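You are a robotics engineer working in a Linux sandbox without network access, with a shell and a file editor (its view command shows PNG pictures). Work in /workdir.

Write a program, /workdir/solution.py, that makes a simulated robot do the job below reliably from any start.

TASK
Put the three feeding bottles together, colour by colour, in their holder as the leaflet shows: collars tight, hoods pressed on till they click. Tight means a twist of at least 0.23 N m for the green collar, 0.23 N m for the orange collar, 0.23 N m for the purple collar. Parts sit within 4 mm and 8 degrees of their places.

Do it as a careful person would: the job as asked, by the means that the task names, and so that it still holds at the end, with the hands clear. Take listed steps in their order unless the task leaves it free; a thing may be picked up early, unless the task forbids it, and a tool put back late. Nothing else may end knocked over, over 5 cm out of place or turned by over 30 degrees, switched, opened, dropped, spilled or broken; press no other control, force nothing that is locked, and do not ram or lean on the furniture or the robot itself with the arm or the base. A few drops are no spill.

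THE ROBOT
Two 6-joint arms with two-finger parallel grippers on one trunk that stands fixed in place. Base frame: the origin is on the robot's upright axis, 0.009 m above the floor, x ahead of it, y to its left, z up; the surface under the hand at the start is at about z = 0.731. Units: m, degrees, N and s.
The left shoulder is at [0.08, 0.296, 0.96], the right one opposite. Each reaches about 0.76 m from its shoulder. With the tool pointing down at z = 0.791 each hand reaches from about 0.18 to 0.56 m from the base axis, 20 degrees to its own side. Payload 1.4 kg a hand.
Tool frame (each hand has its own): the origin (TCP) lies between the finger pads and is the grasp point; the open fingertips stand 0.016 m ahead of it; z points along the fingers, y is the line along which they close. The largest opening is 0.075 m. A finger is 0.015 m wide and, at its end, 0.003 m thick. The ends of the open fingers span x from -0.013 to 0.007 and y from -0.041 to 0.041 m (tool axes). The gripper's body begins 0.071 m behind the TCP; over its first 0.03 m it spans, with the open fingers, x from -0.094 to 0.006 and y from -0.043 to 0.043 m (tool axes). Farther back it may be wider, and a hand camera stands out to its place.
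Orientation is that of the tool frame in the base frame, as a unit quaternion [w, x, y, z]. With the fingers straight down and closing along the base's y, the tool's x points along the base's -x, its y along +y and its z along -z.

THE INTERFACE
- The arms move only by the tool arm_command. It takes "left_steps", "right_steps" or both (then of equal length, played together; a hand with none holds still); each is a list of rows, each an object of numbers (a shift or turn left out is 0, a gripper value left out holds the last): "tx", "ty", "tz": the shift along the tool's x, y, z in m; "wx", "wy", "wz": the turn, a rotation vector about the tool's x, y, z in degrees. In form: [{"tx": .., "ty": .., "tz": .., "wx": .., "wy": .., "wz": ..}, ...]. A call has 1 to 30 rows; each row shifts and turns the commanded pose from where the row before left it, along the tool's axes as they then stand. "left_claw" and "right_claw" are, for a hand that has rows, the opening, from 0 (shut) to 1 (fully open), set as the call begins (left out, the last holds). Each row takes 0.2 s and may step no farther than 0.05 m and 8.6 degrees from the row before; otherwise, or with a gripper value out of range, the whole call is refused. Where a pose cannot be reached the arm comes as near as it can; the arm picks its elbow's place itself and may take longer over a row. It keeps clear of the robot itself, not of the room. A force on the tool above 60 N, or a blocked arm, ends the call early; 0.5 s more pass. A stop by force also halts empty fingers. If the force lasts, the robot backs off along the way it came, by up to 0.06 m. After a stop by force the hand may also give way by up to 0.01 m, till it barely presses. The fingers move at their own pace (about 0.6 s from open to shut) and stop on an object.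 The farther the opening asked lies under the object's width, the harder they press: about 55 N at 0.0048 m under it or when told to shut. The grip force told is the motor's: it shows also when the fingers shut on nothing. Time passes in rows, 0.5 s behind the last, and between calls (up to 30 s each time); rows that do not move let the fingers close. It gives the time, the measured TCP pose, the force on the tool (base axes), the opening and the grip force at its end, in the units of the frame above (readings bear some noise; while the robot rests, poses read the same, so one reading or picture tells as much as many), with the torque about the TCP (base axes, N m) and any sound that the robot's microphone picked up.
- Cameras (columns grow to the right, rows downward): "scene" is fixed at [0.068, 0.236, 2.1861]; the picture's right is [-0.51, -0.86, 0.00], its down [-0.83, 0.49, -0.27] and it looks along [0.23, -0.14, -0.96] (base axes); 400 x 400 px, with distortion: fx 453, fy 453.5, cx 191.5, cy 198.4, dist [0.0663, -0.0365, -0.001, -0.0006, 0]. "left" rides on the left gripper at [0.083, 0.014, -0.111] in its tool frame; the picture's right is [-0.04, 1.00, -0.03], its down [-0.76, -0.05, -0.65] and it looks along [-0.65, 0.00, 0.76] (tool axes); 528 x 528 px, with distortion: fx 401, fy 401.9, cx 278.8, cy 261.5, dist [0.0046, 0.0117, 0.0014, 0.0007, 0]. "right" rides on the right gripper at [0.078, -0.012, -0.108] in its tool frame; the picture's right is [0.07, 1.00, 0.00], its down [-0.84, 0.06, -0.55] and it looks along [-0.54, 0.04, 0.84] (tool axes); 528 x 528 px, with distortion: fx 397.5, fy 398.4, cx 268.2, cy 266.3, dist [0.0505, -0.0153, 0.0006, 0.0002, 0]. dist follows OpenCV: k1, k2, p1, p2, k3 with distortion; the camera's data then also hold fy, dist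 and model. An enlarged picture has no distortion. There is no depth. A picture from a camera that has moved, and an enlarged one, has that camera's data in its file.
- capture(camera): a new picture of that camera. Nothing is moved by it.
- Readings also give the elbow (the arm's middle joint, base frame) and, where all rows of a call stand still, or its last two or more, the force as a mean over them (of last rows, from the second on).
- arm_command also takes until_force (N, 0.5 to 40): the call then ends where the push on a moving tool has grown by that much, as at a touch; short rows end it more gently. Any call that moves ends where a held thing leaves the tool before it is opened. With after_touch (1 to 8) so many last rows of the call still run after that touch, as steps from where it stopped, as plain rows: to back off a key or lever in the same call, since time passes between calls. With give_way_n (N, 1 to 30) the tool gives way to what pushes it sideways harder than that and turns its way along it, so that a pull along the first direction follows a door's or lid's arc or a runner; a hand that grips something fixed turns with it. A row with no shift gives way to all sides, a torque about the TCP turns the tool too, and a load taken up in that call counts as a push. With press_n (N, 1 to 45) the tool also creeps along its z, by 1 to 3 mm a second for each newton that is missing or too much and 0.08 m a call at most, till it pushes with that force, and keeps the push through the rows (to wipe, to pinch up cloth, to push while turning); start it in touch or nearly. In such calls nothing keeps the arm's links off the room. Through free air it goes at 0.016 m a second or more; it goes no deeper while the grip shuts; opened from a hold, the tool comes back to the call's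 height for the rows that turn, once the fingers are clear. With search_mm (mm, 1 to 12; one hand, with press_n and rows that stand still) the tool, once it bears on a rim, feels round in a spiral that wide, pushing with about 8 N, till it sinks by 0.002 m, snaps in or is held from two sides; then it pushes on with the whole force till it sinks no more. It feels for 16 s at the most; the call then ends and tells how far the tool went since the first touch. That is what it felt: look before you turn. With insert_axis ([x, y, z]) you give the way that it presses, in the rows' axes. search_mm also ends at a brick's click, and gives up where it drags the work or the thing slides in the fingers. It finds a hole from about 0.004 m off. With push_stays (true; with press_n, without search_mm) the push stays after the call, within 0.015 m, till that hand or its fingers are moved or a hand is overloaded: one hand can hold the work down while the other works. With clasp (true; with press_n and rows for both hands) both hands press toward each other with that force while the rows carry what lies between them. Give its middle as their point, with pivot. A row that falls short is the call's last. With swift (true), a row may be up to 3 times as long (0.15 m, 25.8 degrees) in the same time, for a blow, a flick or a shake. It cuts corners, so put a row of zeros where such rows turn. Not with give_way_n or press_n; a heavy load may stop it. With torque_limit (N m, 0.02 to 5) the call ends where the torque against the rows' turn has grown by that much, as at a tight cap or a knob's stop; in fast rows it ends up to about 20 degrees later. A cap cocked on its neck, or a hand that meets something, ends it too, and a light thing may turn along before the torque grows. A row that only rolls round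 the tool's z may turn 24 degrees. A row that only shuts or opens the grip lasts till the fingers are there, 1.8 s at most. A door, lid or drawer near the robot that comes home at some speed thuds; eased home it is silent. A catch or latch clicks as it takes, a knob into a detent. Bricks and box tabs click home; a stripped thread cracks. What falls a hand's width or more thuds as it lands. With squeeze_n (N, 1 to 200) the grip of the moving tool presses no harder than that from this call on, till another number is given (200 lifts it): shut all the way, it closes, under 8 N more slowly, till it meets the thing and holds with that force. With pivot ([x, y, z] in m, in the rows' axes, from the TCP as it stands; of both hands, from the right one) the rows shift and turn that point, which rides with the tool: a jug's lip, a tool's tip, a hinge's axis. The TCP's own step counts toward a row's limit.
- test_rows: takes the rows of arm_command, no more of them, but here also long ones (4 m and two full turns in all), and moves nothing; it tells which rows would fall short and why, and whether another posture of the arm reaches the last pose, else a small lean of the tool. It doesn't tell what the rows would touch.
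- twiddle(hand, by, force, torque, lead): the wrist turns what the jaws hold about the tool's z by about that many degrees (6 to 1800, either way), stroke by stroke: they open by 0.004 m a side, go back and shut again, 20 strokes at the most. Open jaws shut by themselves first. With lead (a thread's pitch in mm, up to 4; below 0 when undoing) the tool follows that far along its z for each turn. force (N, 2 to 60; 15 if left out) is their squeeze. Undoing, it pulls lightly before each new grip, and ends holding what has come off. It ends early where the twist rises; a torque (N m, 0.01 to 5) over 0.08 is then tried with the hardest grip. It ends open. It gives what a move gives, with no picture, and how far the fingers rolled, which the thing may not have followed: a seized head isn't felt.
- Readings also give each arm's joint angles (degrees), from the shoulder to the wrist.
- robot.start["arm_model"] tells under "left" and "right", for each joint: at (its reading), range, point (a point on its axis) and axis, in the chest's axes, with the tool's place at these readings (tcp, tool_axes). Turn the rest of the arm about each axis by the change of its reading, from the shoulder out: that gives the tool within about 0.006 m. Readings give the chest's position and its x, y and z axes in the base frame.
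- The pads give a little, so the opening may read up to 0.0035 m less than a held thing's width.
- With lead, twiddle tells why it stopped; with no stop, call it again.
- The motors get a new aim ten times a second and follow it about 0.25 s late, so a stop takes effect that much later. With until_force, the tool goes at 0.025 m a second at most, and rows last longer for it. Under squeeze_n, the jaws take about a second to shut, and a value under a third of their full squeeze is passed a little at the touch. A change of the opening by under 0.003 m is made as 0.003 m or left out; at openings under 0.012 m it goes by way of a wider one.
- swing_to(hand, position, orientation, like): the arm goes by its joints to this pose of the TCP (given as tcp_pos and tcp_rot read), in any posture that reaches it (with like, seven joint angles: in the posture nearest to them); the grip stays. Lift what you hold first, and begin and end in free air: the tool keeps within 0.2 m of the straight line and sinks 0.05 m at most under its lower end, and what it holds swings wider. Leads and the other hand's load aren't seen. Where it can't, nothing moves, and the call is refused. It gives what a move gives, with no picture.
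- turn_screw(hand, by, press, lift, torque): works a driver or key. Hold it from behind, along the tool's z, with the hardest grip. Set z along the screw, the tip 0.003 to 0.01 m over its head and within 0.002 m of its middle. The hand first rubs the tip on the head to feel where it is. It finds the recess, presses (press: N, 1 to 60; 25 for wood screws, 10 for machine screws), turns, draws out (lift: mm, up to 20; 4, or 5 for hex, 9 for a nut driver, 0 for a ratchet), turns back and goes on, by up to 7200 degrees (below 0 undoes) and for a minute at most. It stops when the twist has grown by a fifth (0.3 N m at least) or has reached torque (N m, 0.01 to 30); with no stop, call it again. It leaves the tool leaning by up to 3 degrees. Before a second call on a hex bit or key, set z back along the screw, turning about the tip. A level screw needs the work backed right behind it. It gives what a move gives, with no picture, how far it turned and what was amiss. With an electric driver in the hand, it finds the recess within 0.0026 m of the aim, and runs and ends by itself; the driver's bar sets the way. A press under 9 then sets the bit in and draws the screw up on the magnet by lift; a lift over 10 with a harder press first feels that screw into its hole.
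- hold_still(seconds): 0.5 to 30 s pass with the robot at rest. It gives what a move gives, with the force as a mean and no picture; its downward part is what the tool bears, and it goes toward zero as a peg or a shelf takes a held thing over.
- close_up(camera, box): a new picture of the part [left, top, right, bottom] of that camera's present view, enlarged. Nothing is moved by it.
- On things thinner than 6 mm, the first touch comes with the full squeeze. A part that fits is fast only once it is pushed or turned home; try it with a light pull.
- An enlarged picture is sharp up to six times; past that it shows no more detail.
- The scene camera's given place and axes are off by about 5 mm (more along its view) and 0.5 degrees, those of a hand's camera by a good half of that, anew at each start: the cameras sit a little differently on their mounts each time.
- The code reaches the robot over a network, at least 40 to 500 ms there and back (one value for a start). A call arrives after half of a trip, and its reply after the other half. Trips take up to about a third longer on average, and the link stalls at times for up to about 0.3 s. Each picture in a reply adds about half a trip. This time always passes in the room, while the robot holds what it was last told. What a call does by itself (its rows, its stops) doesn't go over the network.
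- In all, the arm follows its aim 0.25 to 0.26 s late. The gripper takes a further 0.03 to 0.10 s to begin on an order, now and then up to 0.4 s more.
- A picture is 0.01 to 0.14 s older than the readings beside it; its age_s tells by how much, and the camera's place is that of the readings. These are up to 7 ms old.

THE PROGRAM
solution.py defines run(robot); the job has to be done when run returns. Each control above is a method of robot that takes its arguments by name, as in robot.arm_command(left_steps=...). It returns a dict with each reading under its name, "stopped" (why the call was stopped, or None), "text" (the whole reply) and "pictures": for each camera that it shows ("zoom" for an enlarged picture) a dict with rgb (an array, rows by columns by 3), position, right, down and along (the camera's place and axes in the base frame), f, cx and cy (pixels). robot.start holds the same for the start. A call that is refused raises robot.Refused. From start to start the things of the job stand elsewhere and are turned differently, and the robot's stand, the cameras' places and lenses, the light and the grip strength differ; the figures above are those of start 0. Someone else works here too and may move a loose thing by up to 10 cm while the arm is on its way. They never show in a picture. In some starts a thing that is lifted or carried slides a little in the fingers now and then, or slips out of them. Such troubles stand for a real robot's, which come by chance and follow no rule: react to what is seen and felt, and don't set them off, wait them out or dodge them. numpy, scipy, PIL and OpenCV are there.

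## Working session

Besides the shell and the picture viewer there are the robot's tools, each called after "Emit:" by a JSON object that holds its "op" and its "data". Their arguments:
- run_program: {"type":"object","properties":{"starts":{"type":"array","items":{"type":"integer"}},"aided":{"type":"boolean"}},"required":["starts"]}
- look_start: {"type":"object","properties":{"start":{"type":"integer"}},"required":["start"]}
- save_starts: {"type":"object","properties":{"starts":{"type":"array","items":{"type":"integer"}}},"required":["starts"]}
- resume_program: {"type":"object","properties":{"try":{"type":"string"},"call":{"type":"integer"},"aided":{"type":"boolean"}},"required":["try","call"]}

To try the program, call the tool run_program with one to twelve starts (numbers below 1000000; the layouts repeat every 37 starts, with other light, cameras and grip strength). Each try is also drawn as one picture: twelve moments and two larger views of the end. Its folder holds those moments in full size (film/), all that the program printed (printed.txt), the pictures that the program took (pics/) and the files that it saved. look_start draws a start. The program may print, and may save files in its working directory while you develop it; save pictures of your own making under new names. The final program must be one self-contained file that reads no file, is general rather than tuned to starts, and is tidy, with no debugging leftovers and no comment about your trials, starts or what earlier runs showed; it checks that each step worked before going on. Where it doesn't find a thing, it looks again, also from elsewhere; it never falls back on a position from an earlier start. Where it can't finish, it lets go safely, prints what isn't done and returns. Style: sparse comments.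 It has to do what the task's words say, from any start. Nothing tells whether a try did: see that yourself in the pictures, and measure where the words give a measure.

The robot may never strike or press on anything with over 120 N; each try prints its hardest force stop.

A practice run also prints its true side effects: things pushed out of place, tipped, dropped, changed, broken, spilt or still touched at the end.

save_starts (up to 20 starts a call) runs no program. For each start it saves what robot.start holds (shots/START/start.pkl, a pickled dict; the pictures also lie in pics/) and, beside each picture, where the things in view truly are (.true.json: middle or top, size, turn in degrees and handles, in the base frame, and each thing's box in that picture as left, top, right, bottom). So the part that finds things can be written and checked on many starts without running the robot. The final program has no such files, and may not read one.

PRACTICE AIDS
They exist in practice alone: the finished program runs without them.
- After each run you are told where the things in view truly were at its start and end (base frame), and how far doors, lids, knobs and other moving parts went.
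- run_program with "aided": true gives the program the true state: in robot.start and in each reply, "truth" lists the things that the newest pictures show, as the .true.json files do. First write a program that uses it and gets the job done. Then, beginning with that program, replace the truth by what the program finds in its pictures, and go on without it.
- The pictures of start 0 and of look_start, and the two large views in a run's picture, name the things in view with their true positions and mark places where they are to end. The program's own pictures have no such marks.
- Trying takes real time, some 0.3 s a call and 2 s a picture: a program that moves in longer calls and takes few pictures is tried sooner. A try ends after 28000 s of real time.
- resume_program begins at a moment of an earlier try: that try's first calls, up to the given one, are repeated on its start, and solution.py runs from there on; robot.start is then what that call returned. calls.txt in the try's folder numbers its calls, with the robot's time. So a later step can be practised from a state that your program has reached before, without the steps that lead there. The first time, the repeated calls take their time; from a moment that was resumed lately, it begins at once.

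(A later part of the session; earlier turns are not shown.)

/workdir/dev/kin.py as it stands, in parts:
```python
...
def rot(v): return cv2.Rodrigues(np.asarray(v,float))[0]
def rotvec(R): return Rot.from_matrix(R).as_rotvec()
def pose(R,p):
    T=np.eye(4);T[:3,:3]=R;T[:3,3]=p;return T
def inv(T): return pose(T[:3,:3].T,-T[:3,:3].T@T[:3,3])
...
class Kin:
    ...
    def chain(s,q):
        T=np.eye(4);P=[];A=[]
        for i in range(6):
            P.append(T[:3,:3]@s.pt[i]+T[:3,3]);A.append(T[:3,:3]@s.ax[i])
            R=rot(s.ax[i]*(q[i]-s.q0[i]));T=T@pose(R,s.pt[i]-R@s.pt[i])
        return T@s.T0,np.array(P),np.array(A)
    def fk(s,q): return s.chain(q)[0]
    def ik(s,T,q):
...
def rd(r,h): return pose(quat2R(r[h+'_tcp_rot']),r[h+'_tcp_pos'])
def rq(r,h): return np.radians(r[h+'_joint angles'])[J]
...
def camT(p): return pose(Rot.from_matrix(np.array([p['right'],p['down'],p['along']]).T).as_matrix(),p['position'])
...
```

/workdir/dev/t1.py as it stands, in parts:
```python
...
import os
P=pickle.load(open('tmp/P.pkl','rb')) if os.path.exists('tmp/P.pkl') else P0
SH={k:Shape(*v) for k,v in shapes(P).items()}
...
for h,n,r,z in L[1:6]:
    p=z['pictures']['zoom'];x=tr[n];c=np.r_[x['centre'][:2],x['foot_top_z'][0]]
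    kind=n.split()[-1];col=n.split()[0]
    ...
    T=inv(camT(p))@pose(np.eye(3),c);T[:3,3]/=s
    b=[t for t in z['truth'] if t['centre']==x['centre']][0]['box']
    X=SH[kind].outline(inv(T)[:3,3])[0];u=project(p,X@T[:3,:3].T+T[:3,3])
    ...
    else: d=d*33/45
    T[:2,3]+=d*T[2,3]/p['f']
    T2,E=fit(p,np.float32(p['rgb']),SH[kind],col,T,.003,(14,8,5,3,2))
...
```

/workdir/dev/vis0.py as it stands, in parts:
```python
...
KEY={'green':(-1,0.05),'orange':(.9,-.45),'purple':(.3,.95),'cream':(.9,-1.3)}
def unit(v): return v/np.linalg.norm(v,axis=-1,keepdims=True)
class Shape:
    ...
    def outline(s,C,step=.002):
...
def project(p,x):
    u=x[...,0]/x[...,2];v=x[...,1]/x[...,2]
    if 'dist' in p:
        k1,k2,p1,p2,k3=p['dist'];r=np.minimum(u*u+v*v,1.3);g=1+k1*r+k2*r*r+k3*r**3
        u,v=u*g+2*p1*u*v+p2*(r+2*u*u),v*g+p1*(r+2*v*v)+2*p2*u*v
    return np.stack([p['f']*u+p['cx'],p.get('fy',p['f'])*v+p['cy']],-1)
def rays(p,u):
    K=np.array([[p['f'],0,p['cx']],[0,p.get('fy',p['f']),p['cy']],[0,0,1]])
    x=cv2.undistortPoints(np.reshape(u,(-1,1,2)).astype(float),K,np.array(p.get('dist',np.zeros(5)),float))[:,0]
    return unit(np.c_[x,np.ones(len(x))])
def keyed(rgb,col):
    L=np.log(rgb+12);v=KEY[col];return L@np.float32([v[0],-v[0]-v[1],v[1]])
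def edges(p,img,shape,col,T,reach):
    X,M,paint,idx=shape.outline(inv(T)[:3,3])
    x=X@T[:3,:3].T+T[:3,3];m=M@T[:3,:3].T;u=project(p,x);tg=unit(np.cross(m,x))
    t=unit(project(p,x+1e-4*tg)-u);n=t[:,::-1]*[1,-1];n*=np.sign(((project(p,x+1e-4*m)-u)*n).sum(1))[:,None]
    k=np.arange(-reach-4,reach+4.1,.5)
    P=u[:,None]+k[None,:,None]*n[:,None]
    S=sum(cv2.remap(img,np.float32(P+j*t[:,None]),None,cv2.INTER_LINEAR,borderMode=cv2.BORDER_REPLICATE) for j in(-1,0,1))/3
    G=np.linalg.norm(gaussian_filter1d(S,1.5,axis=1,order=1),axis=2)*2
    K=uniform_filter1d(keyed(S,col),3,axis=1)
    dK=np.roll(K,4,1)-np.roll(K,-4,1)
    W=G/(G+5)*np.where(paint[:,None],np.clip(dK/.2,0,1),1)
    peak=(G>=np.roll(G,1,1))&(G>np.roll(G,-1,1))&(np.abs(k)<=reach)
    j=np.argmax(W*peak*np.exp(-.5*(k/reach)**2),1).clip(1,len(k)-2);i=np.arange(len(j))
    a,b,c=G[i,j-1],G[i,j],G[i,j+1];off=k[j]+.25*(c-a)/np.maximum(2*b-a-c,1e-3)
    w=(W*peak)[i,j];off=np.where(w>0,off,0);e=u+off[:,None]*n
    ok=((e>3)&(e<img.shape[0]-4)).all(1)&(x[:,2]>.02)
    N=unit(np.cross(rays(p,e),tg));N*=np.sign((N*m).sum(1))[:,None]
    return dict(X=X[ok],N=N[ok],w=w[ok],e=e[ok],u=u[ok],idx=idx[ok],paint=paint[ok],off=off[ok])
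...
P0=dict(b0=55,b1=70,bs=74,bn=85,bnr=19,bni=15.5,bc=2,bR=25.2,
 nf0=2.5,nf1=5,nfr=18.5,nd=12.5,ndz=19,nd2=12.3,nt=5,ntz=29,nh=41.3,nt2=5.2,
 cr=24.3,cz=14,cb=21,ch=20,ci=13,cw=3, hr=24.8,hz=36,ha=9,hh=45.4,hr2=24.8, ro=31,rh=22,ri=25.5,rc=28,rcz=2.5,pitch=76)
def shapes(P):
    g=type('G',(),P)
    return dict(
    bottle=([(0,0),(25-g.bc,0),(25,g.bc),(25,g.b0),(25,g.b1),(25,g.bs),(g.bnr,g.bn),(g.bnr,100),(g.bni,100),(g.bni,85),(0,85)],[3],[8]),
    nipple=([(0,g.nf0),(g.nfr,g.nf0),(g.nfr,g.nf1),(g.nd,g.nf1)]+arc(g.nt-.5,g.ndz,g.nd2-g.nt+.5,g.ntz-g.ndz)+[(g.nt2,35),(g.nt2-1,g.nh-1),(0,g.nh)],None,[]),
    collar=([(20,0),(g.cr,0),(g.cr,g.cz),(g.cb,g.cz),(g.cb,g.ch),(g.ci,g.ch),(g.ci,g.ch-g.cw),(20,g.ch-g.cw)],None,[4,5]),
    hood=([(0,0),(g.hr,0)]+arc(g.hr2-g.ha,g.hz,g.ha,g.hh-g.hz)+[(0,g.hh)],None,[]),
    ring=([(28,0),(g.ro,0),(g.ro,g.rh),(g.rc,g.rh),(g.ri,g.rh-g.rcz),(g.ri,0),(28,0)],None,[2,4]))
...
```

```bash
cd /workdir; cat >> dev/vis0.py <<'E'
def slope(img,col,sig=2.):
    K=cv2.GaussianBlur(keyed(img,col),(0,0),sig)
    g=np.dstack(np.gradient(K)[::-1])*-2.5*sig
    return g/(np.linalg.norm(g,axis=2,keepdims=True)+.1)
def template(p,shape,T,step=.004):
    X,M,paint,_=shape.outline(inv(T)[:3,3],step)
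    x=X[paint]@T[:3,:3].T+T[:3,3];u=project(p,x)
    return u,unit(project(p,x+1e-4*M[paint]@T[:3,:3].T)-u)
def scoremap(g,u,n,R):
    G=np.pad(g,((2*R,2*R),(2*R,2*R),(0,0)));S=np.zeros((2*R+1,2*R+1),np.float32)
    for (a,b),m in zip(np.round(u).astype(int)+R,np.float32(n)):
        if 0<=min(a,b) and max(a,b)<len(g)+2*R-1: S+=np.maximum(G[b:b+2*R+1,a:a+2*R+1]@m,0)**3
    return S/len(u)
E
python3 - <<'E'
s=open('/workdir/dev/t1.py').read()
a=s.index("    b=[t for");b=s.index("    T[:2,3]+=")
s=s[:a]+"    S=scoremap(slope(np.float32(p['rgb']),col,3),*template(p,SH[kind],T),45);d=np.array(cv2.minMaxLoc(S)[3])-45\n"+s[b:]
open('/workdir/dev/t1.py','w').write(s)
E
python3 dev/t1.py
```

```text
green feeding bottle [-0.2078  0.1975  0.6617] [-0.2081  0.1987  0.6624] 0.6813559322033899
silicone nipple [-0.0217  0.1846  0.7194] [-0.0213  0.1811  0.7018] 0.5393258426966292
orange collar [0.0591 0.043  1.2433] [0.0583 0.0423 1.2271] 0.7643979057591623
orange hood [-0.0348  0.0493  1.2164] [-0.0353  0.0501  1.2443] 0.8636363636363636
bottle holder [-0.0823  0.1081  0.98  ] [-0.0825  0.1089  0.9758] 0.664
```

View /workdir/tmp/a.png

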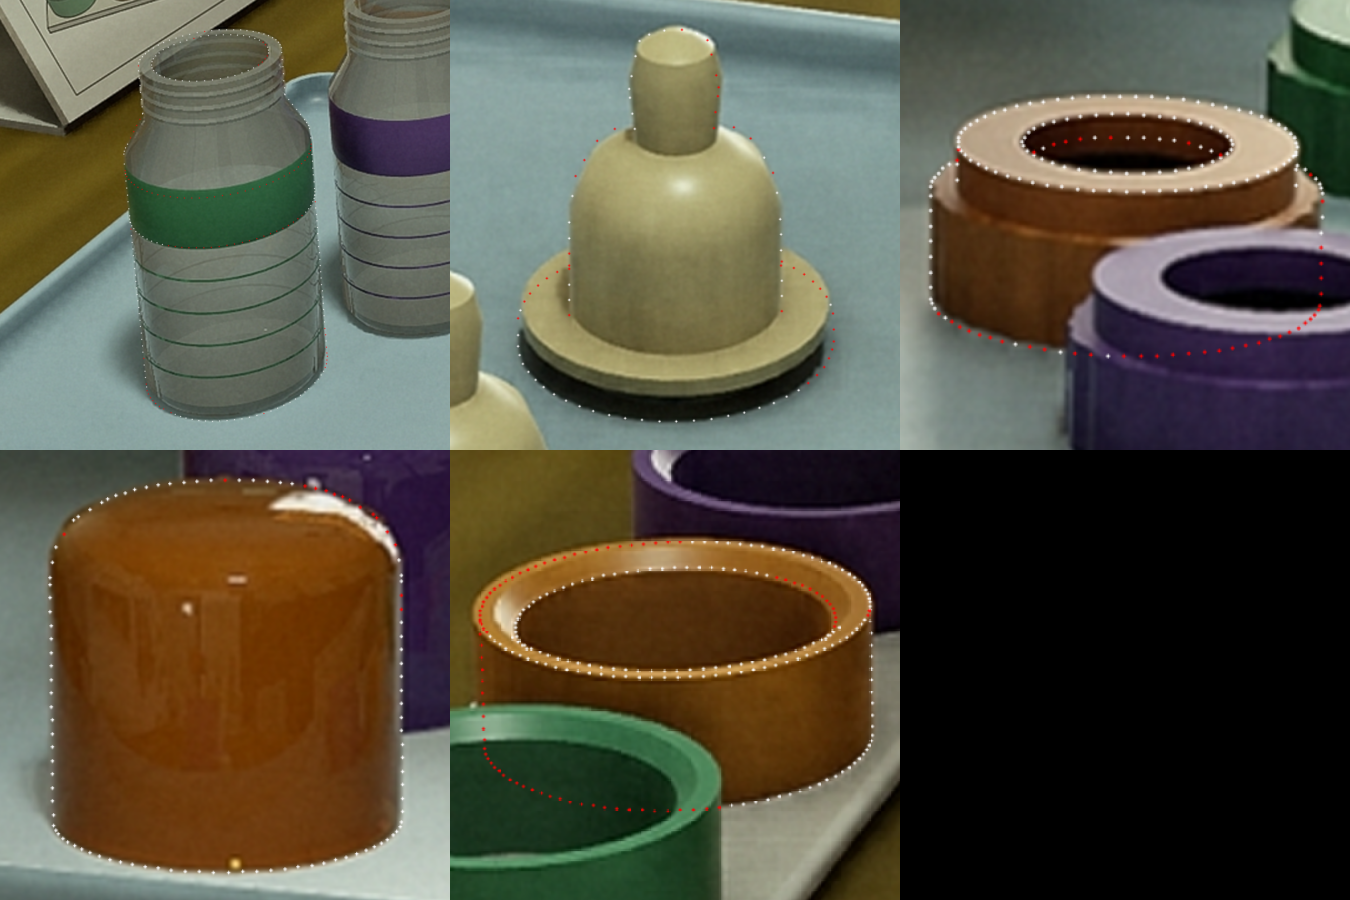

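```bash
cd /workdir; python3 - <<'E'
s=open('/workdir/dev/vis0.py').read()
s=s.replace("""    W=G/(G+5)*np.where(paint[:,None],np.clip(dK/.2,0,1),1)""","""    Kin=np.roll(K,4,1);own=np.percentile(K[paint].max(1),50) if paint.any() else 0
    W=G/(G+5)*np.where(paint[:,None],np.clip(dK/.2,0,1)*np.clip((Kin/max(own,.1)-.3)/.25,0,1),1)""")
s=s.replace("nf0=2.5,nf1=5","nf0=4.5,nf1=7").replace("ndz=19","ndz=20").replace("ntz=29","ntz=30").replace("cw=3","cw=5").replace("ro=31","ro=31.7").replace("rc=28,","rc=29.5,").replace("ri=25.5","ri=26")
open('/workdir/dev/vis0.py','w').write(s)
E
cat > dev/ba0.py <<'E'
import sys;sys.path.insert(0,'dev')
from vis0 import *
from PIL import Image
import scipy.sparse as sp
P=dict(P0);names=list(P)
def mk(P): return {k:Shape(*v) for k,v in shapes(P).items()}
SH=mk(P)
runs=[];views=[]
for st in (7,12,3):
    L=pickle.load(open(f'runs/007_start{st}/log.pkl','rb'));objs=[]
    for x in L[0]['truth']:
        n=x['name'];c=np.r_[x['centre'][:2],x['foot_top_z'][0]];kind=n.split()[-1];col=n.split()[0]
        if kind=='holder':
            s=x['size'][0]/232;a=np.radians(x['yaw']);c[2]=x['foot_top_z'][1]-.022*s
            for k,col in zip((-1,0,1),('green','orange','purple')): objs.append(dict(kind='ring',col=col,p=c+k*.076*s*np.array([np.cos(a),np.sin(a),0])))
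        elif kind in SH: objs.append(dict(kind=kind,col='cream' if kind=='nipple' else col,p=c))
    for o in objs:o['p0']=o['p'].copy()
    run=dict(st=st,s=s,objs=objs,start={k:v for k,v in L[0].items()});runs.append(run);last=None
    for h,n,r,z in L[1:]:
        p=z['pictures'].get('zoom') or z['pictures'][h]
        if h=='scene':
            if last is None: last=dict(run=run,h=h,r=r,T=camT(p),T0=camT(p),ps=[]);views.append(last)
            last['ps'].append(p)
        elif 'zoom' in z['pictures']: last['ps'].append(p)
        else: last=dict(run=run,h=h,r={k:v for k,v in r.items() if k!='pictures'},T=camT(p),T0=camT(p),ps=[p]);views.append(last)
def objT(v,o):
    T=inv(v['T'])@pose(np.eye(3),o['p']);T[:3,3]/=v['run']['s'];return T
def seen(v,p):
    for o in v['run']['objs']:
        T=objT(v,o);c=T[:3,3]+T[:3,2]*.02;u=project(p,c)
        if c[2]>.1 and (np.abs(c[:2]/c[2])<.7).all() and (u>0).all() and (u<len(p['rgb'])).all(): yield o,T
for v in views:
    best=(0,);p=v['ps'][0];img=np.float32(p['rgb']);g={c:slope(img,c,3) for c in KEY};T0=v['T']
    for a in (range(-6,7,2) if v['h']!='scene' else [0]):
        v['T']=T0@pose(rot([0,0,np.radians(a)]),[0,0,0]);S=0;us=[]
        for o,T in seen(v,p):
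            u,n=template(p,SH[o['kind']],T,.006);S=S+cv2.GaussianBlur(scoremap(g[o['col']],u,n,70),(0,0),2);us.append(u.mean(0))
        _,m,_,loc=cv2.minMaxLoc(S)
        if m>best[0]: best=(m,v['T'],np.array(loc)-70,np.mean(us,0))
    a,b=rays(p,[best[3]+best[2],best[3]]);v['T']=best[1]@pose(rot(np.cross(a,b)),[0,0,0])
print('init done',flush=True)
ix=0
for v in views: v['i']=ix;ix+=6
for run in runs:
    run['i']=ix;ix+=1
    for o in run['objs']: o['i']=ix;ix+=3
ip=ix;ix+=len(names)
for reach,free in [(12,0),(8,0),(6,0),(4,0),(4,1),(3,1),(3,1),(2,1),(2,1),(2,1)]:
    SH=mk(P);dS={k:np.array([(np.array(shapes({**P,n:P[n]+.01})[k][0])-np.array(shapes(P)[k][0]))/.01/1000 for n in names]) for k in SH}
    H=np.eye(ix)*1e-3;g=np.zeros(ix);tot=[]
    for v in views:
        s=v['run']['s'];v['good']=[]
        for p in v['ps']:
            img=np.float32(p['rgb'])
            for o,T in seen(v,p):
                E=edges(p,img,SH[o['kind']],o['col'],T,reach)
                if len(E['w'])<10: continue
                x=(E['X']@T[:3,:3].T+T[:3,3])*s;d=np.linalg.norm(x,axis=1)/p['f'];N=E['N'];r=(N*x).sum(1)/d
                No=N@T[:3,:3];i0=E['idx'][:,0].astype(int);fr=E['idx'][:,0]-i0;D=dS[o['kind']]
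                D=D[:,i0]*(1-fr)[None,:,None]+D[:,np.minimum(i0+1,D.shape[1]-1)]*fr[None,:,None];a=E['idx'][:,1]
                Js=(D[...,0]*(No[:,0]*np.cos(a)+No[:,1]*np.sin(a))+D[...,1]*No[:,2]).T*s
                Jm=np.c_[N,np.cross(x,N),(No*E['X']).sum(1),No,Js]/d[:,None]
                I=np.r_[v['i']:v['i']+6,v['run']['i'],o['i']:o['i']+3,ip:ix]
                w=E['w']**2/(1+(r/(.3*reach))**2)**2
                H[np.ix_(I,I)]+=Jm.T@(Jm*w[:,None]);g[I]+=Jm.T@(w*r);good=(abs(r)<1)&(E['w']>.2);tot.append(r[good]);v['good'].append(good.mean())
        v['H']=H[v['i']:v['i']+6,v['i']:v['i']+6].copy()
    for run in runs:
        H[run['i'],run['i']]+=1e2 if free else 1e12
        for o in run['objs']:
            I=np.r_[o['i']:o['i']+3];w=(1/.0001**2 if o['kind']!='ring' else 1/.002**2) if free else 1e14
            H[I,I]+=w;g[I]+=w*(o['p']-o['p0'])
    I=np.r_[ip:ix];H[I,I]+=1 if free else 1e10
    dx=-np.linalg.solve(H,g)*1.3
    for v in views: d=dx[v['i']:v['i']+6];v['T']=v['T']@inv(pose(rot(d[3:]),d[:3]))
    for run in runs:
        run['s']+=dx[run['i']]
        for o in run['objs']: o['p']=o['p']+dx[o['i']:o['i']+3]
    for k,n in enumerate(names): P[n]+=dx[ip+k]
    tot=np.concatenate(tot);print(reach,len(tot),tot.std(),flush=True)
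print({k:round(float(v),2) for k,v in P.items()})
print(np.round([np.mean(v['good']) for v in views],2))
for run in runs:
    R=[o for o in run['objs'] if o['kind']=='ring'];z=np.mean([o['p'][2] for o in run['objs'] if o['kind']!='ring'])
    print(run['s']*232,np.linalg.norm(R[0]['p']-R[2]['p'])/2/run['s'],[round((o['p'][2]-z)/run['s'],4) for o in R],np.abs([o['p']-o['p0'] for o in run['objs']]).max(0))
pickle.dump(P,open('tmp/P.pkl','wb'));pickle.dump(views,open('tmp/views.pkl','wb'))
E
time python3 dev/ba0.py
```

```text
init done
12 31913 0.5597269180941289
8 47444 0.5764657152875803
6 69105 0.5206354929220824
4 83579 0.47335616255243945
4 89593 0.405734342774733
3 2713 0.5459385063939726
3 61239 0.43827649147211567
2 31369 0.44998577790948857
2 62971 0.4073934262084602
2 5670 0.4723625797151455
{'b0': 55.01, 'b1': 70.01, 'bs': 73.99, 'bn': 85.0, 'bnr': 18.99, 'bni': 15.51, 'bc': 1.99, 'bR': 25.2, 'nf0': 4.51, 'nf1': 7.0, 'nfr': 18.48, 'nd': 12.5, 'ndz': 20.0, 'nd2': 12.3, 'nt': 5.0, 'ntz': 30.0, 'nh': 41.3, 'nt2': 5.21, 'cr': 24.28, 'cz': 13.99, 'cb': 20.99, 'ch': 19.98, 'ci': 13.01, 'cw': 5.0, 'hr': 24.81, 'hz': 36.0, 'ha': 9.0, 'hh': 45.4, 'hr2': 24.83, 'ro': 31.65, 'rh': 21.98, 'ri': 26.1, 'rc': 29.51, 'rcz': 2.47, 'pitch': 76.0}
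[ nan  nan  nan  nan  nan 0.15 0.27  nan  nan  nan  nan  nan  nan  nan  nan  nan  nan  nan  nan  nan  nan  nan  nan  nan  nan  nan  nan  nan 0.32  nan  nan  nan  nan  nan  nan  nan  nan  nan  nan
 0.26  nan  nan 0.16  nan  nan  nan  nan  nan  nan  nan  nan  nan  nan  nan  nan  nan  nan  nan  nan  nan  nan  nan  nan  nan  nan  nan  nan  nan  nan  nan  nan  nan  nan  nan  nan 0.23 0.23 0.24
 0.24  nan 0.18  nan 0.14  nan  nan  nan  nan  nan  nan  nan  nan  nan  nan  nan  nan  nan  nan  nan  nan  nan  nan  nan  nan  nan  nan  nan  nan  nan  nan  nan  nan  nan  nan  nan 0.2   nan  nan
  nan  nan  nan  nan  nan  nan  nan  nan  nan  nan  nan  nan  nan  nan  nan  nan  nan 0.    nan 0.   0.04  nan  nan  nan  nan  nan  nan  nan  nan]
-0.005955323542981321 -0.820307650142334 [np.float64(-967.9984), np.float64(-967.4633), np.float64(-967.7245)] [0.0005 0.0003 0.0001]
0.010545543664489855 0.41031925039812994 [np.float64(622.8666), np.float64(622.9743), np.float64(622.6401)] [0.0001 0.0002 0.0003]
-0.030365630205002006 -0.353632934924391 [np.float64(-213.0146), np.float64(-212.6494), np.float64(-212.3879)] [0.0006 0.0003 0.0002]
numpy/_core/fromnumeric.py:3860: RuntimeWarning: Mean of empty slice.
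  return _methods._mean(a, axis=axis, dtype=dtype,
numpy/_core/_methods.py:144: RuntimeWarning: invalid value encountered in scalar divide
  ret = ret.dtype.type(ret / rcount)

real	1m56.094s
user	1m55.403s
sys	0m0.621s
```

```bash
cd /workdir; sed -i "s#s=x\['size'\]\[0\]/232#s=x['size'][0]/.232#" dev/ba0.py; time python3 dev/ba0.py 2>&1 | tail -22
```

```text
12 63124 0.5648028172698183
8 97263 0.5385087539805146
6 108854 0.5257511507321304
4 116977 0.519257374488427
4 117734 0.5112661380505277
3 152784 0.3640634228454829
3 154748 0.325153968777021
2 158059 0.3242988383107742
2 157911 0.3224965499837134
2 157826 0.32076344921374034
numpy/_core/fromnumeric.py:3860: RuntimeWarning: Mean of empty slice.
  return _methods._mean(a, axis=axis, dtype=dtype,
numpy/_core/_methods.py:144: RuntimeWarning: invalid value encountered in scalar divide
  ret = ret.dtype.type(ret / rcount)
{'b0': 54.04, 'b1': 71.86, 'bs': 73.68, 'bn': 84.21, 'bnr': 19.08, 'bni': 15.88, 'bc': 1.79, 'bR': 25.2, 'nf0': 5.5, 'nf1': 6.14, 'nfr': 18.54, 'nd': 12.72, 'ndz': 16.73, 'nd2': 12.83, 'nt': 5.41, 'ntz': 27.61, 'nh': 40.94, 'nt2': 5.56, 'cr': 24.22, 'cz': 14.38, 'cb': 21.5, 'ch': 20.03, 'ci': 13.3, 'cw': 4.98, 'hr': 24.07, 'hz': 37.71, 'ha': 4.03, 'hh': 43.18, 'hr2': 24.04, 'ro': 31.99, 'rh': 21.95, 'ri': 25.47, 'rc': 31.28, 'rcz': 3.05, 'pitch': 76.0}
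[0.37 0.78 0.7  0.48 0.48 0.63 0.63 0.8  0.77 0.87  nan 0.88 0.89 0.73 0.69 0.46 0.82 0.49 0.81 0.87 0.49 0.66 0.35 0.65 0.55 0.62 0.57 0.59 0.85 0.57 0.69 0.8  0.61 0.72 0.9  0.82 0.67 0.66 0.78
 0.81 0.72 0.55 0.83 0.81 0.64 0.59 0.84 0.75 0.81 0.79 0.72 0.87 0.66 0.76 0.57 0.68 0.78 0.71 0.75 0.81 0.82 0.89 0.71 0.88 0.47 0.85 0.86 0.56 0.68 0.7  0.64 0.58 0.75 0.78 0.81 0.77 0.77 0.77
 0.78 0.78 0.78 0.77 0.75 0.56 0.75 0.61 0.68 0.54 0.65 0.66 0.59 0.56 0.54 0.55 0.55 0.55 0.55 0.59 0.82 0.77 0.7  0.6  0.81 0.6  0.84 0.84 0.84 0.82 0.85 0.81 0.74 0.84 0.67 0.77 0.75 0.66 0.86
 0.86 0.58 0.8  0.84 0.66 0.68 0.67 0.59 0.66 0.57 0.9  0.79 0.67 0.8  0.84 0.8  0.79 0.72 0.67 0.74 0.77 0.64 0.86 0.84 0.82 0.59 0.65 0.77 0.82]
222.9508745732589 0.07802086535017813 [np.float64(0.0041), np.float64(0.0041), np.float64(0.0041)] [0.0003 0.0023 0.0001]
247.65138317211955 0.07807609992486177 [np.float64(0.0045), np.float64(0.0045), np.float64(0.0046)] [0.0005 0.0026 0.0004]
246.00660080789916 0.07807658207530269 [np.float64(0.0044), np.float64(0.0045), np.float64(0.0045)] [0.0009 0.0023 0.0001]
real	2m21.155s
user	2m20.671s
sys	0m0.435s
```

```bash
cd /workdir; cat > dev/err0.py <<'E'
import sys;sys.path.insert(0,'dev')
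from vis0 import *
views=pickle.load(open('tmp/views.pkl','rb'))
np.set_printoptions(precision=1,suppress=True,linewidth=200,formatter={'float':lambda x:'%6.1f'%x})
for st,h in [(7,'left'),(12,'right')]:
    V=[v for v in views if v['run']['st']==st and v['h']==h];K=Kin(V[0]['run']['start'],h)
    print(st,h)
    for v in V:
        if not np.mean(v['good'])>.55: continue
        T=rd(v['r'],h);X=inv(T)@v['T0'];Tt=v['T']@inv(X);q=K.ik(T,rq(v['r'],h))[0];qt,e=K.ik(Tt,q)
        print('q',np.degrees(q).round().astype(int),'dp',(Tt[:3,3]-T[:3,3])*1000,'dR',np.degrees(rotvec(Tt[:3,:3]@T[:3,:3].T)),'dq',np.degrees(qt-q))
E
python3 dev/err0.py 2>/dev/null
```

```text
7 left
q [46 16 97 45 94 10] dp [   1.2    5.1    1.9] dR [   2.1   -0.9   -1.1] dq [   0.2    0.0   -0.6    1.3    1.6   -1.6]
q [ 31  25  90  45  75 -73] dp [   1.5    1.3    3.2] dR [   2.4   -1.0   -1.4] dq [   0.6    0.4   -1.5    1.8    2.1   -1.6]
q [43 22 97 41 91  6] dp [   0.1    4.2    0.9] dR [   2.4   -0.9   -1.6] dq [   0.5    0.2   -0.6    1.3    1.8   -1.8]
q [ 38  21 100  36  82  56] dp [  -2.2    4.4   -2.4] dR [   2.1   -1.2   -1.5] dq [   0.5   -0.2    0.2    0.7    1.9   -1.8]
q [ -3  -1 125  24  82 -16] dp [  -3.2    1.8    1.7] dR [   1.6    0.4   -1.0] dq [   0.3   -0.5   -0.2    1.2    1.0   -1.4]
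q [  6  29  74  66  95 -30] dp [  -0.0    1.9    6.1] dR [   1.5    0.8   -1.4] dq [   0.3    0.8   -2.3    2.4    1.2   -1.3]
q [ 1 21 96 44 86  0] dp [  -2.7    1.5    2.3] dR [   1.6    0.5   -1.6] dq [   0.5   -0.1   -0.5    1.3    1.1   -1.6]
q [  4  15 101  45  91   4] dp [  -3.0    3.3    2.9] dR [   1.4    0.5   -1.2] dq [   0.1   -0.3   -0.4    1.3    0.9   -1.5]
q [ -9  13 112  31  71  33] dp [  -4.7    0.6   -0.4] dR [   1.5    0.3   -1.5] dq [   0.3   -0.5    0.1    1.0    0.9   -1.7]
q [ 27  27  84  53  71 -58] dp [   3.0    3.9    2.3] dR [   2.0   -0.7   -1.2] dq [   0.1    0.6   -1.7    1.8    1.8   -1.7]
q [ 21  24  98  41  64 -80] dp [   1.6    1.7    1.8] dR [   2.3   -0.7   -1.4] dq [   0.5    0.4   -1.5    1.9    2.0   -1.7]
q [42 35 72 59 88 17] dp [   1.1    5.5    1.2] dR [   1.9   -0.9   -1.5] dq [   0.2    0.0   -0.5    1.1    1.7   -1.8]
q [46 40 55 76 92 35] dp [   0.6    4.6    1.4] dR [   1.8   -0.9   -1.6] dq [   0.3    0.3   -0.9    1.3    1.7   -1.6]
q [21  7 97 77 90 26] dp [  -1.1    2.0    3.4] dR [   1.4   -0.5   -1.9] dq [   0.8   -0.2   -0.6    0.9    1.5   -1.0]
q [ 15  -6 115  64  88 -16] dp [   0.2    3.2    3.8] dR [   1.6   -0.2   -1.9] dq [   0.5   -0.1   -0.7    1.0    1.4   -1.6]
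q [ 21  16  94  75  92 -25] dp [   3.4    2.4    5.3] dR [   1.1   -0.2   -1.8] dq [   0.2    0.4   -1.6    1.3    1.2   -1.5]
q [ 18  19  94  71  89 -24] dp [   2.5    1.9    5.2] dR [   1.3   -0.1   -2.1] dq [   0.5    0.4   -1.5    1.5    1.4   -1.5]
12 right
q [ 50  13 103  45 101  21] dp [   1.5  -10.2   -2.4] dR [  -2.8    0.1   -2.1] dq [  -0.3    0.8   -0.7    2.4    2.2    1.2]
q [ 49  15 101  45 100  15] dp [  -0.2   -8.1   -1.3] dR [  -3.0    0.1   -2.1] dq [   0.1    1.0   -1.2    2.8    2.4    1.6]
q [ 49  15 101  45 100  15] dp [  -0.1   -8.1   -1.3] dR [  -3.0    0.1   -2.1] dq [   0.1    1.0   -1.2    2.8    2.4    1.6]
q [ 49  15 101  45 100  15] dp [  -0.3   -8.1   -1.3] dR [  -3.0    0.1   -2.1] dq [   0.1    1.0   -1.2    2.8    2.4    1.6]
q [ 49  15 101  45 100  15] dp [  -0.2   -8.1   -1.4] dR [  -3.0    0.1   -2.1] dq [   0.1    1.0   -1.1    2.8    2.4    1.6]
q [ 49  15 101  45 100  15] dp [  -0.3   -8.1   -1.3] dR [  -3.0    0.2   -2.1] dq [   0.1    1.0   -1.2    2.8    2.4    1.6]
q [ 49  15 101  45 100  15] dp [  -0.3   -8.1   -1.4] dR [  -3.0    0.1   -2.1] dq [   0.1    1.0   -1.1    2.7    2.4    1.6]
q [ 49  15 101  45 100  15] dp [  -0.4   -8.1   -1.4] dR [  -3.0    0.1   -2.1] dq [   0.1    1.0   -1.1    2.7    2.4    1.6]
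q [ 49  15 101  45 100  14] dp [  -0.2   -8.3   -1.2] dR [  -3.0    0.2   -2.1] dq [   0.1    1.0   -1.2    2.8    2.4    1.5]
q [ 54   0 127  24 106 -11] dp [   1.7  -11.8   -3.1] dR [  -2.9    0.4   -2.4] dq [  -0.6    1.0   -0.7    2.5    2.1    1.0]
q [ 51   6 105  51 101  15] dp [  -0.9   -8.1   -0.2] dR [  -3.2   -0.0   -2.0] dq [   0.3    1.0   -1.2    3.0    2.6    1.7]
q [ 51  12 105  43 101 -41] dp [   0.9  -10.7    0.1] dR [  -3.2    0.3   -2.1] dq [  -0.3    1.2   -1.5    3.2    2.3    1.2]
q [ 51  13 105  43 101 -41] dp [   1.1  -11.0   -0.4] dR [  -3.1    0.2   -2.1] dq [  -0.4    1.1   -1.2    2.9    2.2    1.1]
q [ 46  16 102  43  96 -56] dp [   2.4  -12.6   -0.0] dR [  -3.4    0.6   -2.4] dq [  -0.7    1.4   -2.0    3.6    2.3    1.1]
q [ 46  16 102  43  96 -55] dp [   2.4  -12.7   -0.1] dR [  -3.4    0.6   -2.4] dq [  -0.7    1.4   -1.9    3.5    2.3    1.1]
q [ 47  15 105  41  97 -44] dp [   1.7  -12.5   -1.0] dR [  -3.4    0.6   -2.3] dq [  -0.6    1.3   -1.5    3.2    2.3    1.1]
q [ 48  15 107  39  97 -28] dp [   1.6  -12.3   -1.4] dR [  -3.3    0.6   -2.3] dq [  -0.6    1.2   -1.3    3.1    2.2    1.0]
q [ 45  12 116  24  92 -22] dp [  -0.5  -11.2   -4.0] dR [  -3.2    1.1   -2.1] dq [  -0.3    1.1   -1.1    3.1    2.1    0.9]
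```

```bash
cd /workdir; python3 - <<'E'
import pickle
L=pickle.load(open('runs/007_start12/log.pkl','rb'))
print(L[0]['left_tcp_pos'],L[0]['right_tcp_pos'])
k=0
for h,n,r,z in L[1:]:
    if h=='right':
        k+=1
        if k<8 or k>22: print(r['clock'],r['stopped'],r['right_tcp_pos'],r['left_tcp_pos'],[l for l in r['text'].split('\n') if not l.startswith(('left_','right_','chest','clock'))])
E
cat > dev/err1.py <<'E'
import sys;sys.path.insert(0,'dev')
from vis0 import *
from scipy.optimize import least_squares
views=pickle.load(open('tmp/views.pkl','rb'))
np.set_printoptions(precision=2,suppress=True,linewidth=200)
def grav(K,q):
    F,P,A=K.chain(q);pts=[(1,(P[1]+P[2])/2,1.2),(2,(P[2]+P[3])/2,.9),(3,(P[3]+P[4])/2,.45),(4,P[5],.4),(5,F[:3,:3]@[-.035,0,-.095]+F[:3,3],.6)]
    return np.array([sum(m*9.8*-np.cross(A[j],c-P[j])[2] for k,c,m in pts if k>=j) for j in range(6)])
for st in (7,12,3):
  for h in ('left','right'):
    V=[v for v in views if v['run']['st']==st and v['h']==h and np.mean(v['good'])>.6 and len(v['good'])>=3];K=Kin(V[0]['run']['start'],h)
    X=inv(rd(V[0]['run']['start'],h))@camT(V[0]['run']['start']['pictures'][h])
    for v in V:
        v['q']=K.ik(v['T0']@inv(X),rq(v['r'],h))[0];v['g']=grav(K,v['q'])
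        C=np.linalg.inv(v['H'])*4;B=np.zeros((6,6));B[:3,:3]=np.eye(3)*.0003**2;B[3:,3:]=np.eye(3)*.001**2
        v['W']=np.linalg.cholesky(np.linalg.inv(C+B)).T
    for name,sg,sk in [('offs',1e-6,1e-6),('+grav',.01,1e-6),('+gain',1e-6,.02),('both',.01,.02)]:
        sig=np.r_[[.05]*6,[.004]*3,[.01]*3,[sg]*6,[sk]*6]
        def err(x,v):
            T=K.fk(v['q']+x[:6]+x[12:18]*v['g']+x[18:24]*(v['q']-K.q0))@X@pose(rot(x[9:12]),x[6:9]);D=inv(T)@v['T']
            return np.r_[D[:3,3],rotvec(D[:3,:3])]
        o=least_squares(lambda x:np.r_[np.concatenate([v['W']@err(x,v) for v in V]),x/sig],np.zeros(24),x_scale=sig,loss='soft_l1')
        E=np.array([err(o.x,v) for v in V]);at=E[:,:3]+np.cross(E[:,3:],[0,-.05,.27])
        print(st,h,len(V),name,'cost %.0f'%o.cost,'mm@obj',at.std(0)*1000,'deg',np.degrees(E[:,3:].std(0)),'off',np.degrees(o.x[:6]),*(['cam',o.x[6:9]*1000,np.degrees(o.x[9:12])] if name=='offs' else []),*(['k',np.degrees(o.x[13:18])] if sg>1e-5 else []),*(['gain',o.x[18:]*100] if sk>1e-5 else []))
E
python3 dev/err1.py 2>/dev/null
```

```text
[0.2545, 0.1022, 1.0072] [0.2549, -0.4697, 1.0292]
135.5 None [0.3044, -0.0297, 0.9242] [0.2527, 0.1048, 1.0059] ["right joints allow a turn about the tool's z of: [100.0, 0.0]"]
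135.5 None [0.3044, -0.0297, 0.9242] [0.2527, 0.1048, 1.0059] ["right joints allow a turn about the tool's z of: [100.0, 0.0]"]
138.1 None [0.3158, -0.032, 0.9183] [0.2526, 0.1071, 1.0038] ['right hand out of reach, approached as far as the arm can: row 4 (row 4: the arm would meet the other arm; short by 0.005 m and 2.0 degrees)', "right joints allow a turn about the tool's z of: [100.0, 0.0]"]
139.7 None [0.3158, -0.032, 0.9183] [0.2526, 0.1071, 1.0038] ['right hand out of reach, approached as far as the arm can: row 1 (row 1: the arm would meet the other arm; short by 0.003 m and 3.0 degrees)', "right joints allow a turn about the tool's z of: [100.0, 0.0]"]
141.2 None [0.3159, -0.0323, 0.9182] [0.2525, 0.1071, 1.0038] ['right hand out of reach, approached as far as the arm can: row 1 (row 1: the arm would meet the other arm; short by 0.006 m and 3.0 degrees)', "right joints allow a turn about the tool's z of: [100.0, 0.0]"]
142.8 None [0.3158, -0.0323, 0.9182] [0.2525, 0.1071, 1.0038] ['right hand out of reach, approached as far as the arm can: row 1 (row 1: the arm would meet the other arm; short by 0.005 m and 3.0 degrees)', "right joints allow a turn about the tool's z of: [100.0, 0.0]"]
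144.5 None [0.3159, -0.0323, 0.9182] [0.2525, 0.1071, 1.0038] ['right hand out of reach, approached as far as the arm can: row 1 (row 1: the arm would meet the other arm; short by 0.002 m and 4.0 degrees)', "right joints allow a turn about the tool's z of: [100.0, 0.0]"]
189.2 None [0.348, -0.0406, 0.9173] [0.2492, 0.1088, 1.0044] ['right hand out of reach, approached as far as the arm can: row 1 (row 1: the arm would meet the other arm; short by 0.006 m and 2.0 degrees)', "right joints allow a turn about the tool's z of: [0.0, -10.0]"]
190.8 None [0.3478, -0.0404, 0.9174] [0.2492, 0.1088, 1.0044] ['right hand out of reach, approached as far as the arm can: row 1 (row 1: the arm would meet the other arm; short by 0.006 m and 5.0 degrees)', "right joints allow a turn about the tool's z of: [0.0, -10.0]"]
192.7 None [0.3548, -0.0354, 0.9148] [0.2492, 0.1088, 1.0044] ['right hand out of reach, approached as far as the arm can: row 3 (row 3: the arm would meet the other arm; short by 0.006 m and 2.0 degrees)', "right joints allow a turn about the tool's z of: [150.0, 0.0]"]
196.0 None [0.3432, -0.0465, 0.8832] [0.2492, 0.1088, 1.0044] ["right joints allow a turn about the tool's z of: [140.0, -100.0]"]
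7 left 15 offs cost 136 mm@obj [1.91 0.9  0.84] deg [0.31 0.17 0.31] off [ 0.66  0.71 -0.27  0.21  1.71 -1.4 ] cam [ 2.6  4.7 -4.8] [ 0.15 -0.14 -0.2 ]
7 left 15 +grav cost 114 mm@obj [1.74 0.89 0.67] deg [0.2  0.2  0.28] off [ 0.43 -0.34 -2.08  0.91  1.39 -1.58] k [ 0.05  0.27  0.89  2.4  -0.02]
7 left 15 +gain cost 95 mm@obj [0.86 0.7  0.77] deg [0.3  0.2  0.36] off [ 0.22  0.11 -1.35  1.13  1.2  -1.58] gain [-1.01  0.92  0.06 -2.27 -2.04 -0.01]
7 left 15 both cost 93 mm@obj [0.83 0.64 0.75] deg [0.29 0.2  0.36] off [ 0.21 -0.69 -1.1   1.13  1.2  -1.61] k [ 0.1  -0.03  0.77  0.28  0.01] gain [-1.01  0.08  0.5  -0.87 -1.75 -0.06]
7 right 18 offs cost 191 mm@obj [1.61 1.51 1.97] deg [0.33 0.44 0.4 ] off [ 0.84 -0.92  1.05 -1.83  1.98  3.57] cam [ 0.17 -2.09  1.01] [-0.09  0.08  0.19]
7 right 18 +grav cost 164 mm@obj [1.6  1.03 1.42] deg [0.3  0.35 0.34] off [ 0.79 -2.4   4.33 -1.68  1.92  3.53] k [ 0.12 -0.67  1.32  0.45  0.7 ]
7 right 18 +gain cost 137 mm@obj [0.68 0.7  1.3 ] deg [0.33 0.41 0.29] off [ 0.57 -1.89  0.78 -1.25  1.68  3.23] gain [ 0.94  2.61  0.65 -1.11 -0.92 -0.16]
7 right 18 both cost 132 mm@obj [0.72 0.63 1.  ] deg [0.32 0.42 0.28] off [ 0.6  -2.15  3.49 -0.97  1.67  3.28] k [ 0.04 -0.59  1.86  0.32  0.34] gain [ 0.95  2.39  0.85  1.1  -0.84 -0.11]
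12 left 20 offs cost 422 mm@obj [3.88 3.7  2.92] deg [0.23 0.28 0.29] off [ 0.2  -2.31  2.46 -4.35 -1.26  1.03] cam [ 1.7   1.43 -6.42] [-0.03 -0.04 -0.19]
12 left 20 +grav cost 316 mm@obj [3.41 1.54 2.6 ] deg [0.43 0.34 0.31] off [ 0.18 -5.35  6.42 -3.43 -1.32  1.09] k [ 0.3  -0.87  1.7   0.34 -0.04]
12 left 20 +gain cost 291 mm@obj [1.84 1.07 2.67] deg [0.46 0.5  0.31] off [ 0.49 -3.87  2.42 -3.34 -1.39  1.03] gain [ 2.05  3.65 -0.21 -1.89 -1.76  0.27]
12 left 20 both cost 285 mm@obj [1.95 0.94 2.3 ] deg [0.43 0.52 0.31] off [ 0.53 -4.42  6.02 -3.23 -1.33  1.12] k [ 0.14 -0.81  1.56  0.02  0.02] gain [ 1.93  2.1   0.2  -0.1  -1.94  0.28]
12 right 14 offs cost 27 mm@obj [0.8  0.5  0.45] deg [0.05 0.05 0.09] off [-0.22  2.17 -1.92  2.48  2.65  1.26] cam [ 0.51  0.3  -5.58] [-0.08  0.28  0.29]
12 right 14 +grav cost 23 mm@obj [0.75 0.38 0.44] deg [0.07 0.05 0.08] off [-0.2   3.8  -1.6   2.18  2.77  1.28] k [-0.19 -0.05 -0.04  0.38  0.02]
12 right 14 +gain cost 17 mm@obj [0.77 0.31 0.3 ] deg [0.04 0.03 0.06] off [-3.05  1.97 -2.3   3.14  2.8   1.42] gain [ 3.52 -0.81  1.51  0.46 -1.13 -0.09]
12 right 14 both cost 17 mm@obj [0.78 0.32 0.3 ] deg [0.04 0.03 0.06] off [-3.05  2.16 -1.52  3.18  2.81  1.43] k [-0.03 -0.16  0.04  0.04 -0.03] gain [ 3.52 -0.52  1.44  0.48 -1.14 -0.09]
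3 left 21 offs cost 158 mm@obj [1.1  0.8  0.88] deg [0.27 0.22 0.22] off [ 0.43 -0.37  0.85 -1.42  1.23  1.33] cam [-2.84  0.74 -6.38] [-0.13  0.24  0.23]
3 left 21 +grav cost 133 mm@obj [1.03 0.47 0.7 ] deg [0.27 0.17 0.23] off [ 0.25 -2.08  1.75 -1.53  0.9   1.16] k [ 0.11 -0.09  0.38  0.89  0.21]
3 left 21 +gain cost 124 mm@obj [1.09 0.54 0.65] deg [0.26 0.19 0.2 ] off [ 0.13 -1.57  1.23 -1.48  0.96  1.2 ] gain [ 0.35  1.18 -0.39 -1.11 -0.71 -0.21]
3 left 21 both cost 124 mm@obj [1.1  0.54 0.62] deg [0.26 0.19 0.2 ] off [ 0.12 -2.04  1.52 -1.48  0.94  1.2 ] k [ 0.07 -0.05  0.15  0.04  0.  ] gain [ 0.35  0.54 -0.27 -0.87 -0.68 -0.21]
3 right 21 offs cost 309 mm@obj [3.44 2.46 1.82] deg [0.46 0.32 0.38] off [-0.36  1.4  -1.1   1.79  0.48 -1.96] cam [3.75 2.1  2.55] [ 0.77 -0.15 -0.63]
3 right 21 +grav cost 292 mm@obj [3.75 1.97 1.67] deg [0.43 0.24 0.28] off [-0.13  2.86 -3.28  2.22  0.77 -1.85] k [-0.08  0.22  0.59 -0.79  0.04]
3 right 21 +gain cost 230 mm@obj [1.98 1.48 1.49] deg [0.45 0.21 0.39] off [-0.15  2.2  -3.04  3.1   0.88 -1.76] gain [-1.72 -0.23  0.3  -2.07 -1.73 -0.11]
3 right 21 both cost 227 mm@obj [2.01 1.25 1.44] deg [0.41 0.21 0.4 ] off [-0.2   1.16 -5.14  3.41  0.81 -1.79] k [ 0.09  0.43  0.28  0.14 -0.11] gain [-1.73 -0.42  0.99 -1.03 -1.76 -0.1 ]
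```

```bash
cd /workdir; cat > dev/err2.py <<'E'
exec(open('dev/err1.py').read().split('for st in')[0])
for st in (7,12,3):
  for h in ('left','right'):
    if (st,h)==(12,'right'):continue
    V=[v for v in views if v['run']['st']==st and v['h']==h];K=Kin(V[0]['run']['start'],h)
    X=inv(rd(V[0]['run']['start'],h))@camT(V[0]['run']['start']['pictures'][h]);qp=K.q0
    for v in V:
        v['q']=K.ik(v['T0']@inv(X),rq(v['r'],h))[0];v['g']=grav(K,v['q']);v['dir']=np.tanh((v['q']-qp)/.02);qp=v['q']
        C=np.linalg.inv(v['H'])*4;B=np.zeros((6,6));B[:3,:3]=np.eye(3)*.0003**2;B[3:,3:]=np.eye(3)*.001**2
        v['W']=np.linalg.cholesky(np.linalg.inv(C+B)).T
    V=[v for v in V if np.mean(v['good'])>.6 and len(v['good'])>=3]
    for name,sg,sk,ss in [('dir',1e-6,.01,1e-6),('dir+grav',.01,.01,1e-6),('all',.01,.01,.01)]:
        sig=np.r_[[.05]*6,[.004]*3,[.01]*3,[sg]*6,[sk]*6,[ss]*6]
        def err(x,v):
            T=K.fk(v['q']+x[:6]+x[12:18]*v['g']+x[18:24]*v['dir']+x[24:]*np.tanh(v['g']/.05))@X@pose(rot(x[9:12]),x[6:9]);D=inv(T)@v['T']
            return np.r_[D[:3,3],rotvec(D[:3,:3])]
        o=least_squares(lambda x:np.r_[np.concatenate([v['W']@err(x,v) for v in V]),x/sig],np.zeros(30),x_scale=sig,loss='soft_l1')
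        E=np.array([err(o.x,v) for v in V]);at=E[:,:3]+np.cross(E[:,3:],[0,-.05,.27])
        print(st,h,len(V),name,'cost %.0f'%o.cost,'mm',at.std(0)*1000,'deg',np.degrees(E[:,3:].std(0)),*(['dir',np.degrees(o.x[18:24]),'k',np.degrees(o.x[13:18]),'sg',np.degrees(o.x[25:]),'cam',o.x[6:9]*1000] if name=='all' else []))
E
python3 dev/err2.py 2>/dev/null
```

```text
7 left 15 dir cost 103 mm [1.51 0.88 0.69] deg [0.29 0.14 0.27]
7 left 15 dir+grav cost 82 mm [1.16 0.84 0.62] deg [0.24 0.15 0.24]
7 left 15 all cost 80 mm [1.31 0.77 0.57] deg [0.22 0.15 0.25] dir [-0.19  0.03  0.08 -0.   -0.01 -0.04] k [ 0.05  0.1   0.45  1.35 -0.  ] sg [-0.   -0.05  0.14  0.24 -0.05] cam [ 1.23  1.28 -1.12]
7 right 18 dir cost 173 mm [1.7  1.6  1.92] deg [0.3  0.38 0.41]
7 right 18 dir+grav cost 147 mm [1.64 1.05 1.34] deg [0.31 0.34 0.35]
7 right 18 all cost 137 mm [1.52 1.01 1.33] deg [0.29 0.36 0.34] dir [-0.04 -0.08  0.03  0.08 -0.12 -0.07] k [ 0.17 -0.62  0.92 -0.24  0.03] sg [-0.08  0.09  0.21  0.08  0.89] cam [-0.21 -4.22  4.01]
12 left 20 dir cost 383 mm [3.65 3.36 3.13] deg [0.26 0.28 0.27]
12 left 20 dir+grav cost 293 mm [3.56 1.64 2.51] deg [0.39 0.3  0.29]
12 left 20 all cost 288 mm [3.61 1.57 2.5 ] deg [0.4  0.32 0.29] dir [-0.18 -0.   -0.02 -0.11 -0.16 -0.05] k [ 0.28 -0.86  1.08 -0.24 -0.01] sg [-0.1   0.11  0.17  0.07 -0.23] cam [ 0.95 -1.2  -1.58]
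3 left 21 dir cost 124 mm [0.66 0.68 0.82] deg [0.29 0.15 0.21]
3 left 21 dir+grav cost 93 mm [0.65 0.32 0.74] deg [0.28 0.12 0.2 ]
3 left 21 all cost 91 mm [0.57 0.34 0.74] deg [0.28 0.13 0.2 ] dir [-0.16 -0.05 -0.01 -0.03 -0.09 -0.08] k [ 0.13 -0.04  0.27  0.31 -0.  ] sg [-0.07  0.05 -0.03  0.13 -0.13] cam [-2.4  -0.21 -3.06]
3 right 21 dir cost 258 mm [3.17 2.12 1.51] deg [0.42 0.2  0.27]
3 right 21 dir+grav cost 249 mm [3.37 1.73 1.39] deg [0.41 0.17 0.25]
3 right 21 all cost 247 mm [3.33 1.77 1.42] deg [0.43 0.18 0.26] dir [-0.2  -0.1   0.03 -0.03  0.06 -0.07] k [-0.05  0.33  0.66 -1.07 -0.01] sg [ 0.08 -0.09 -0.12  0.18 -0.17] cam [2.61 0.68 1.47]
```

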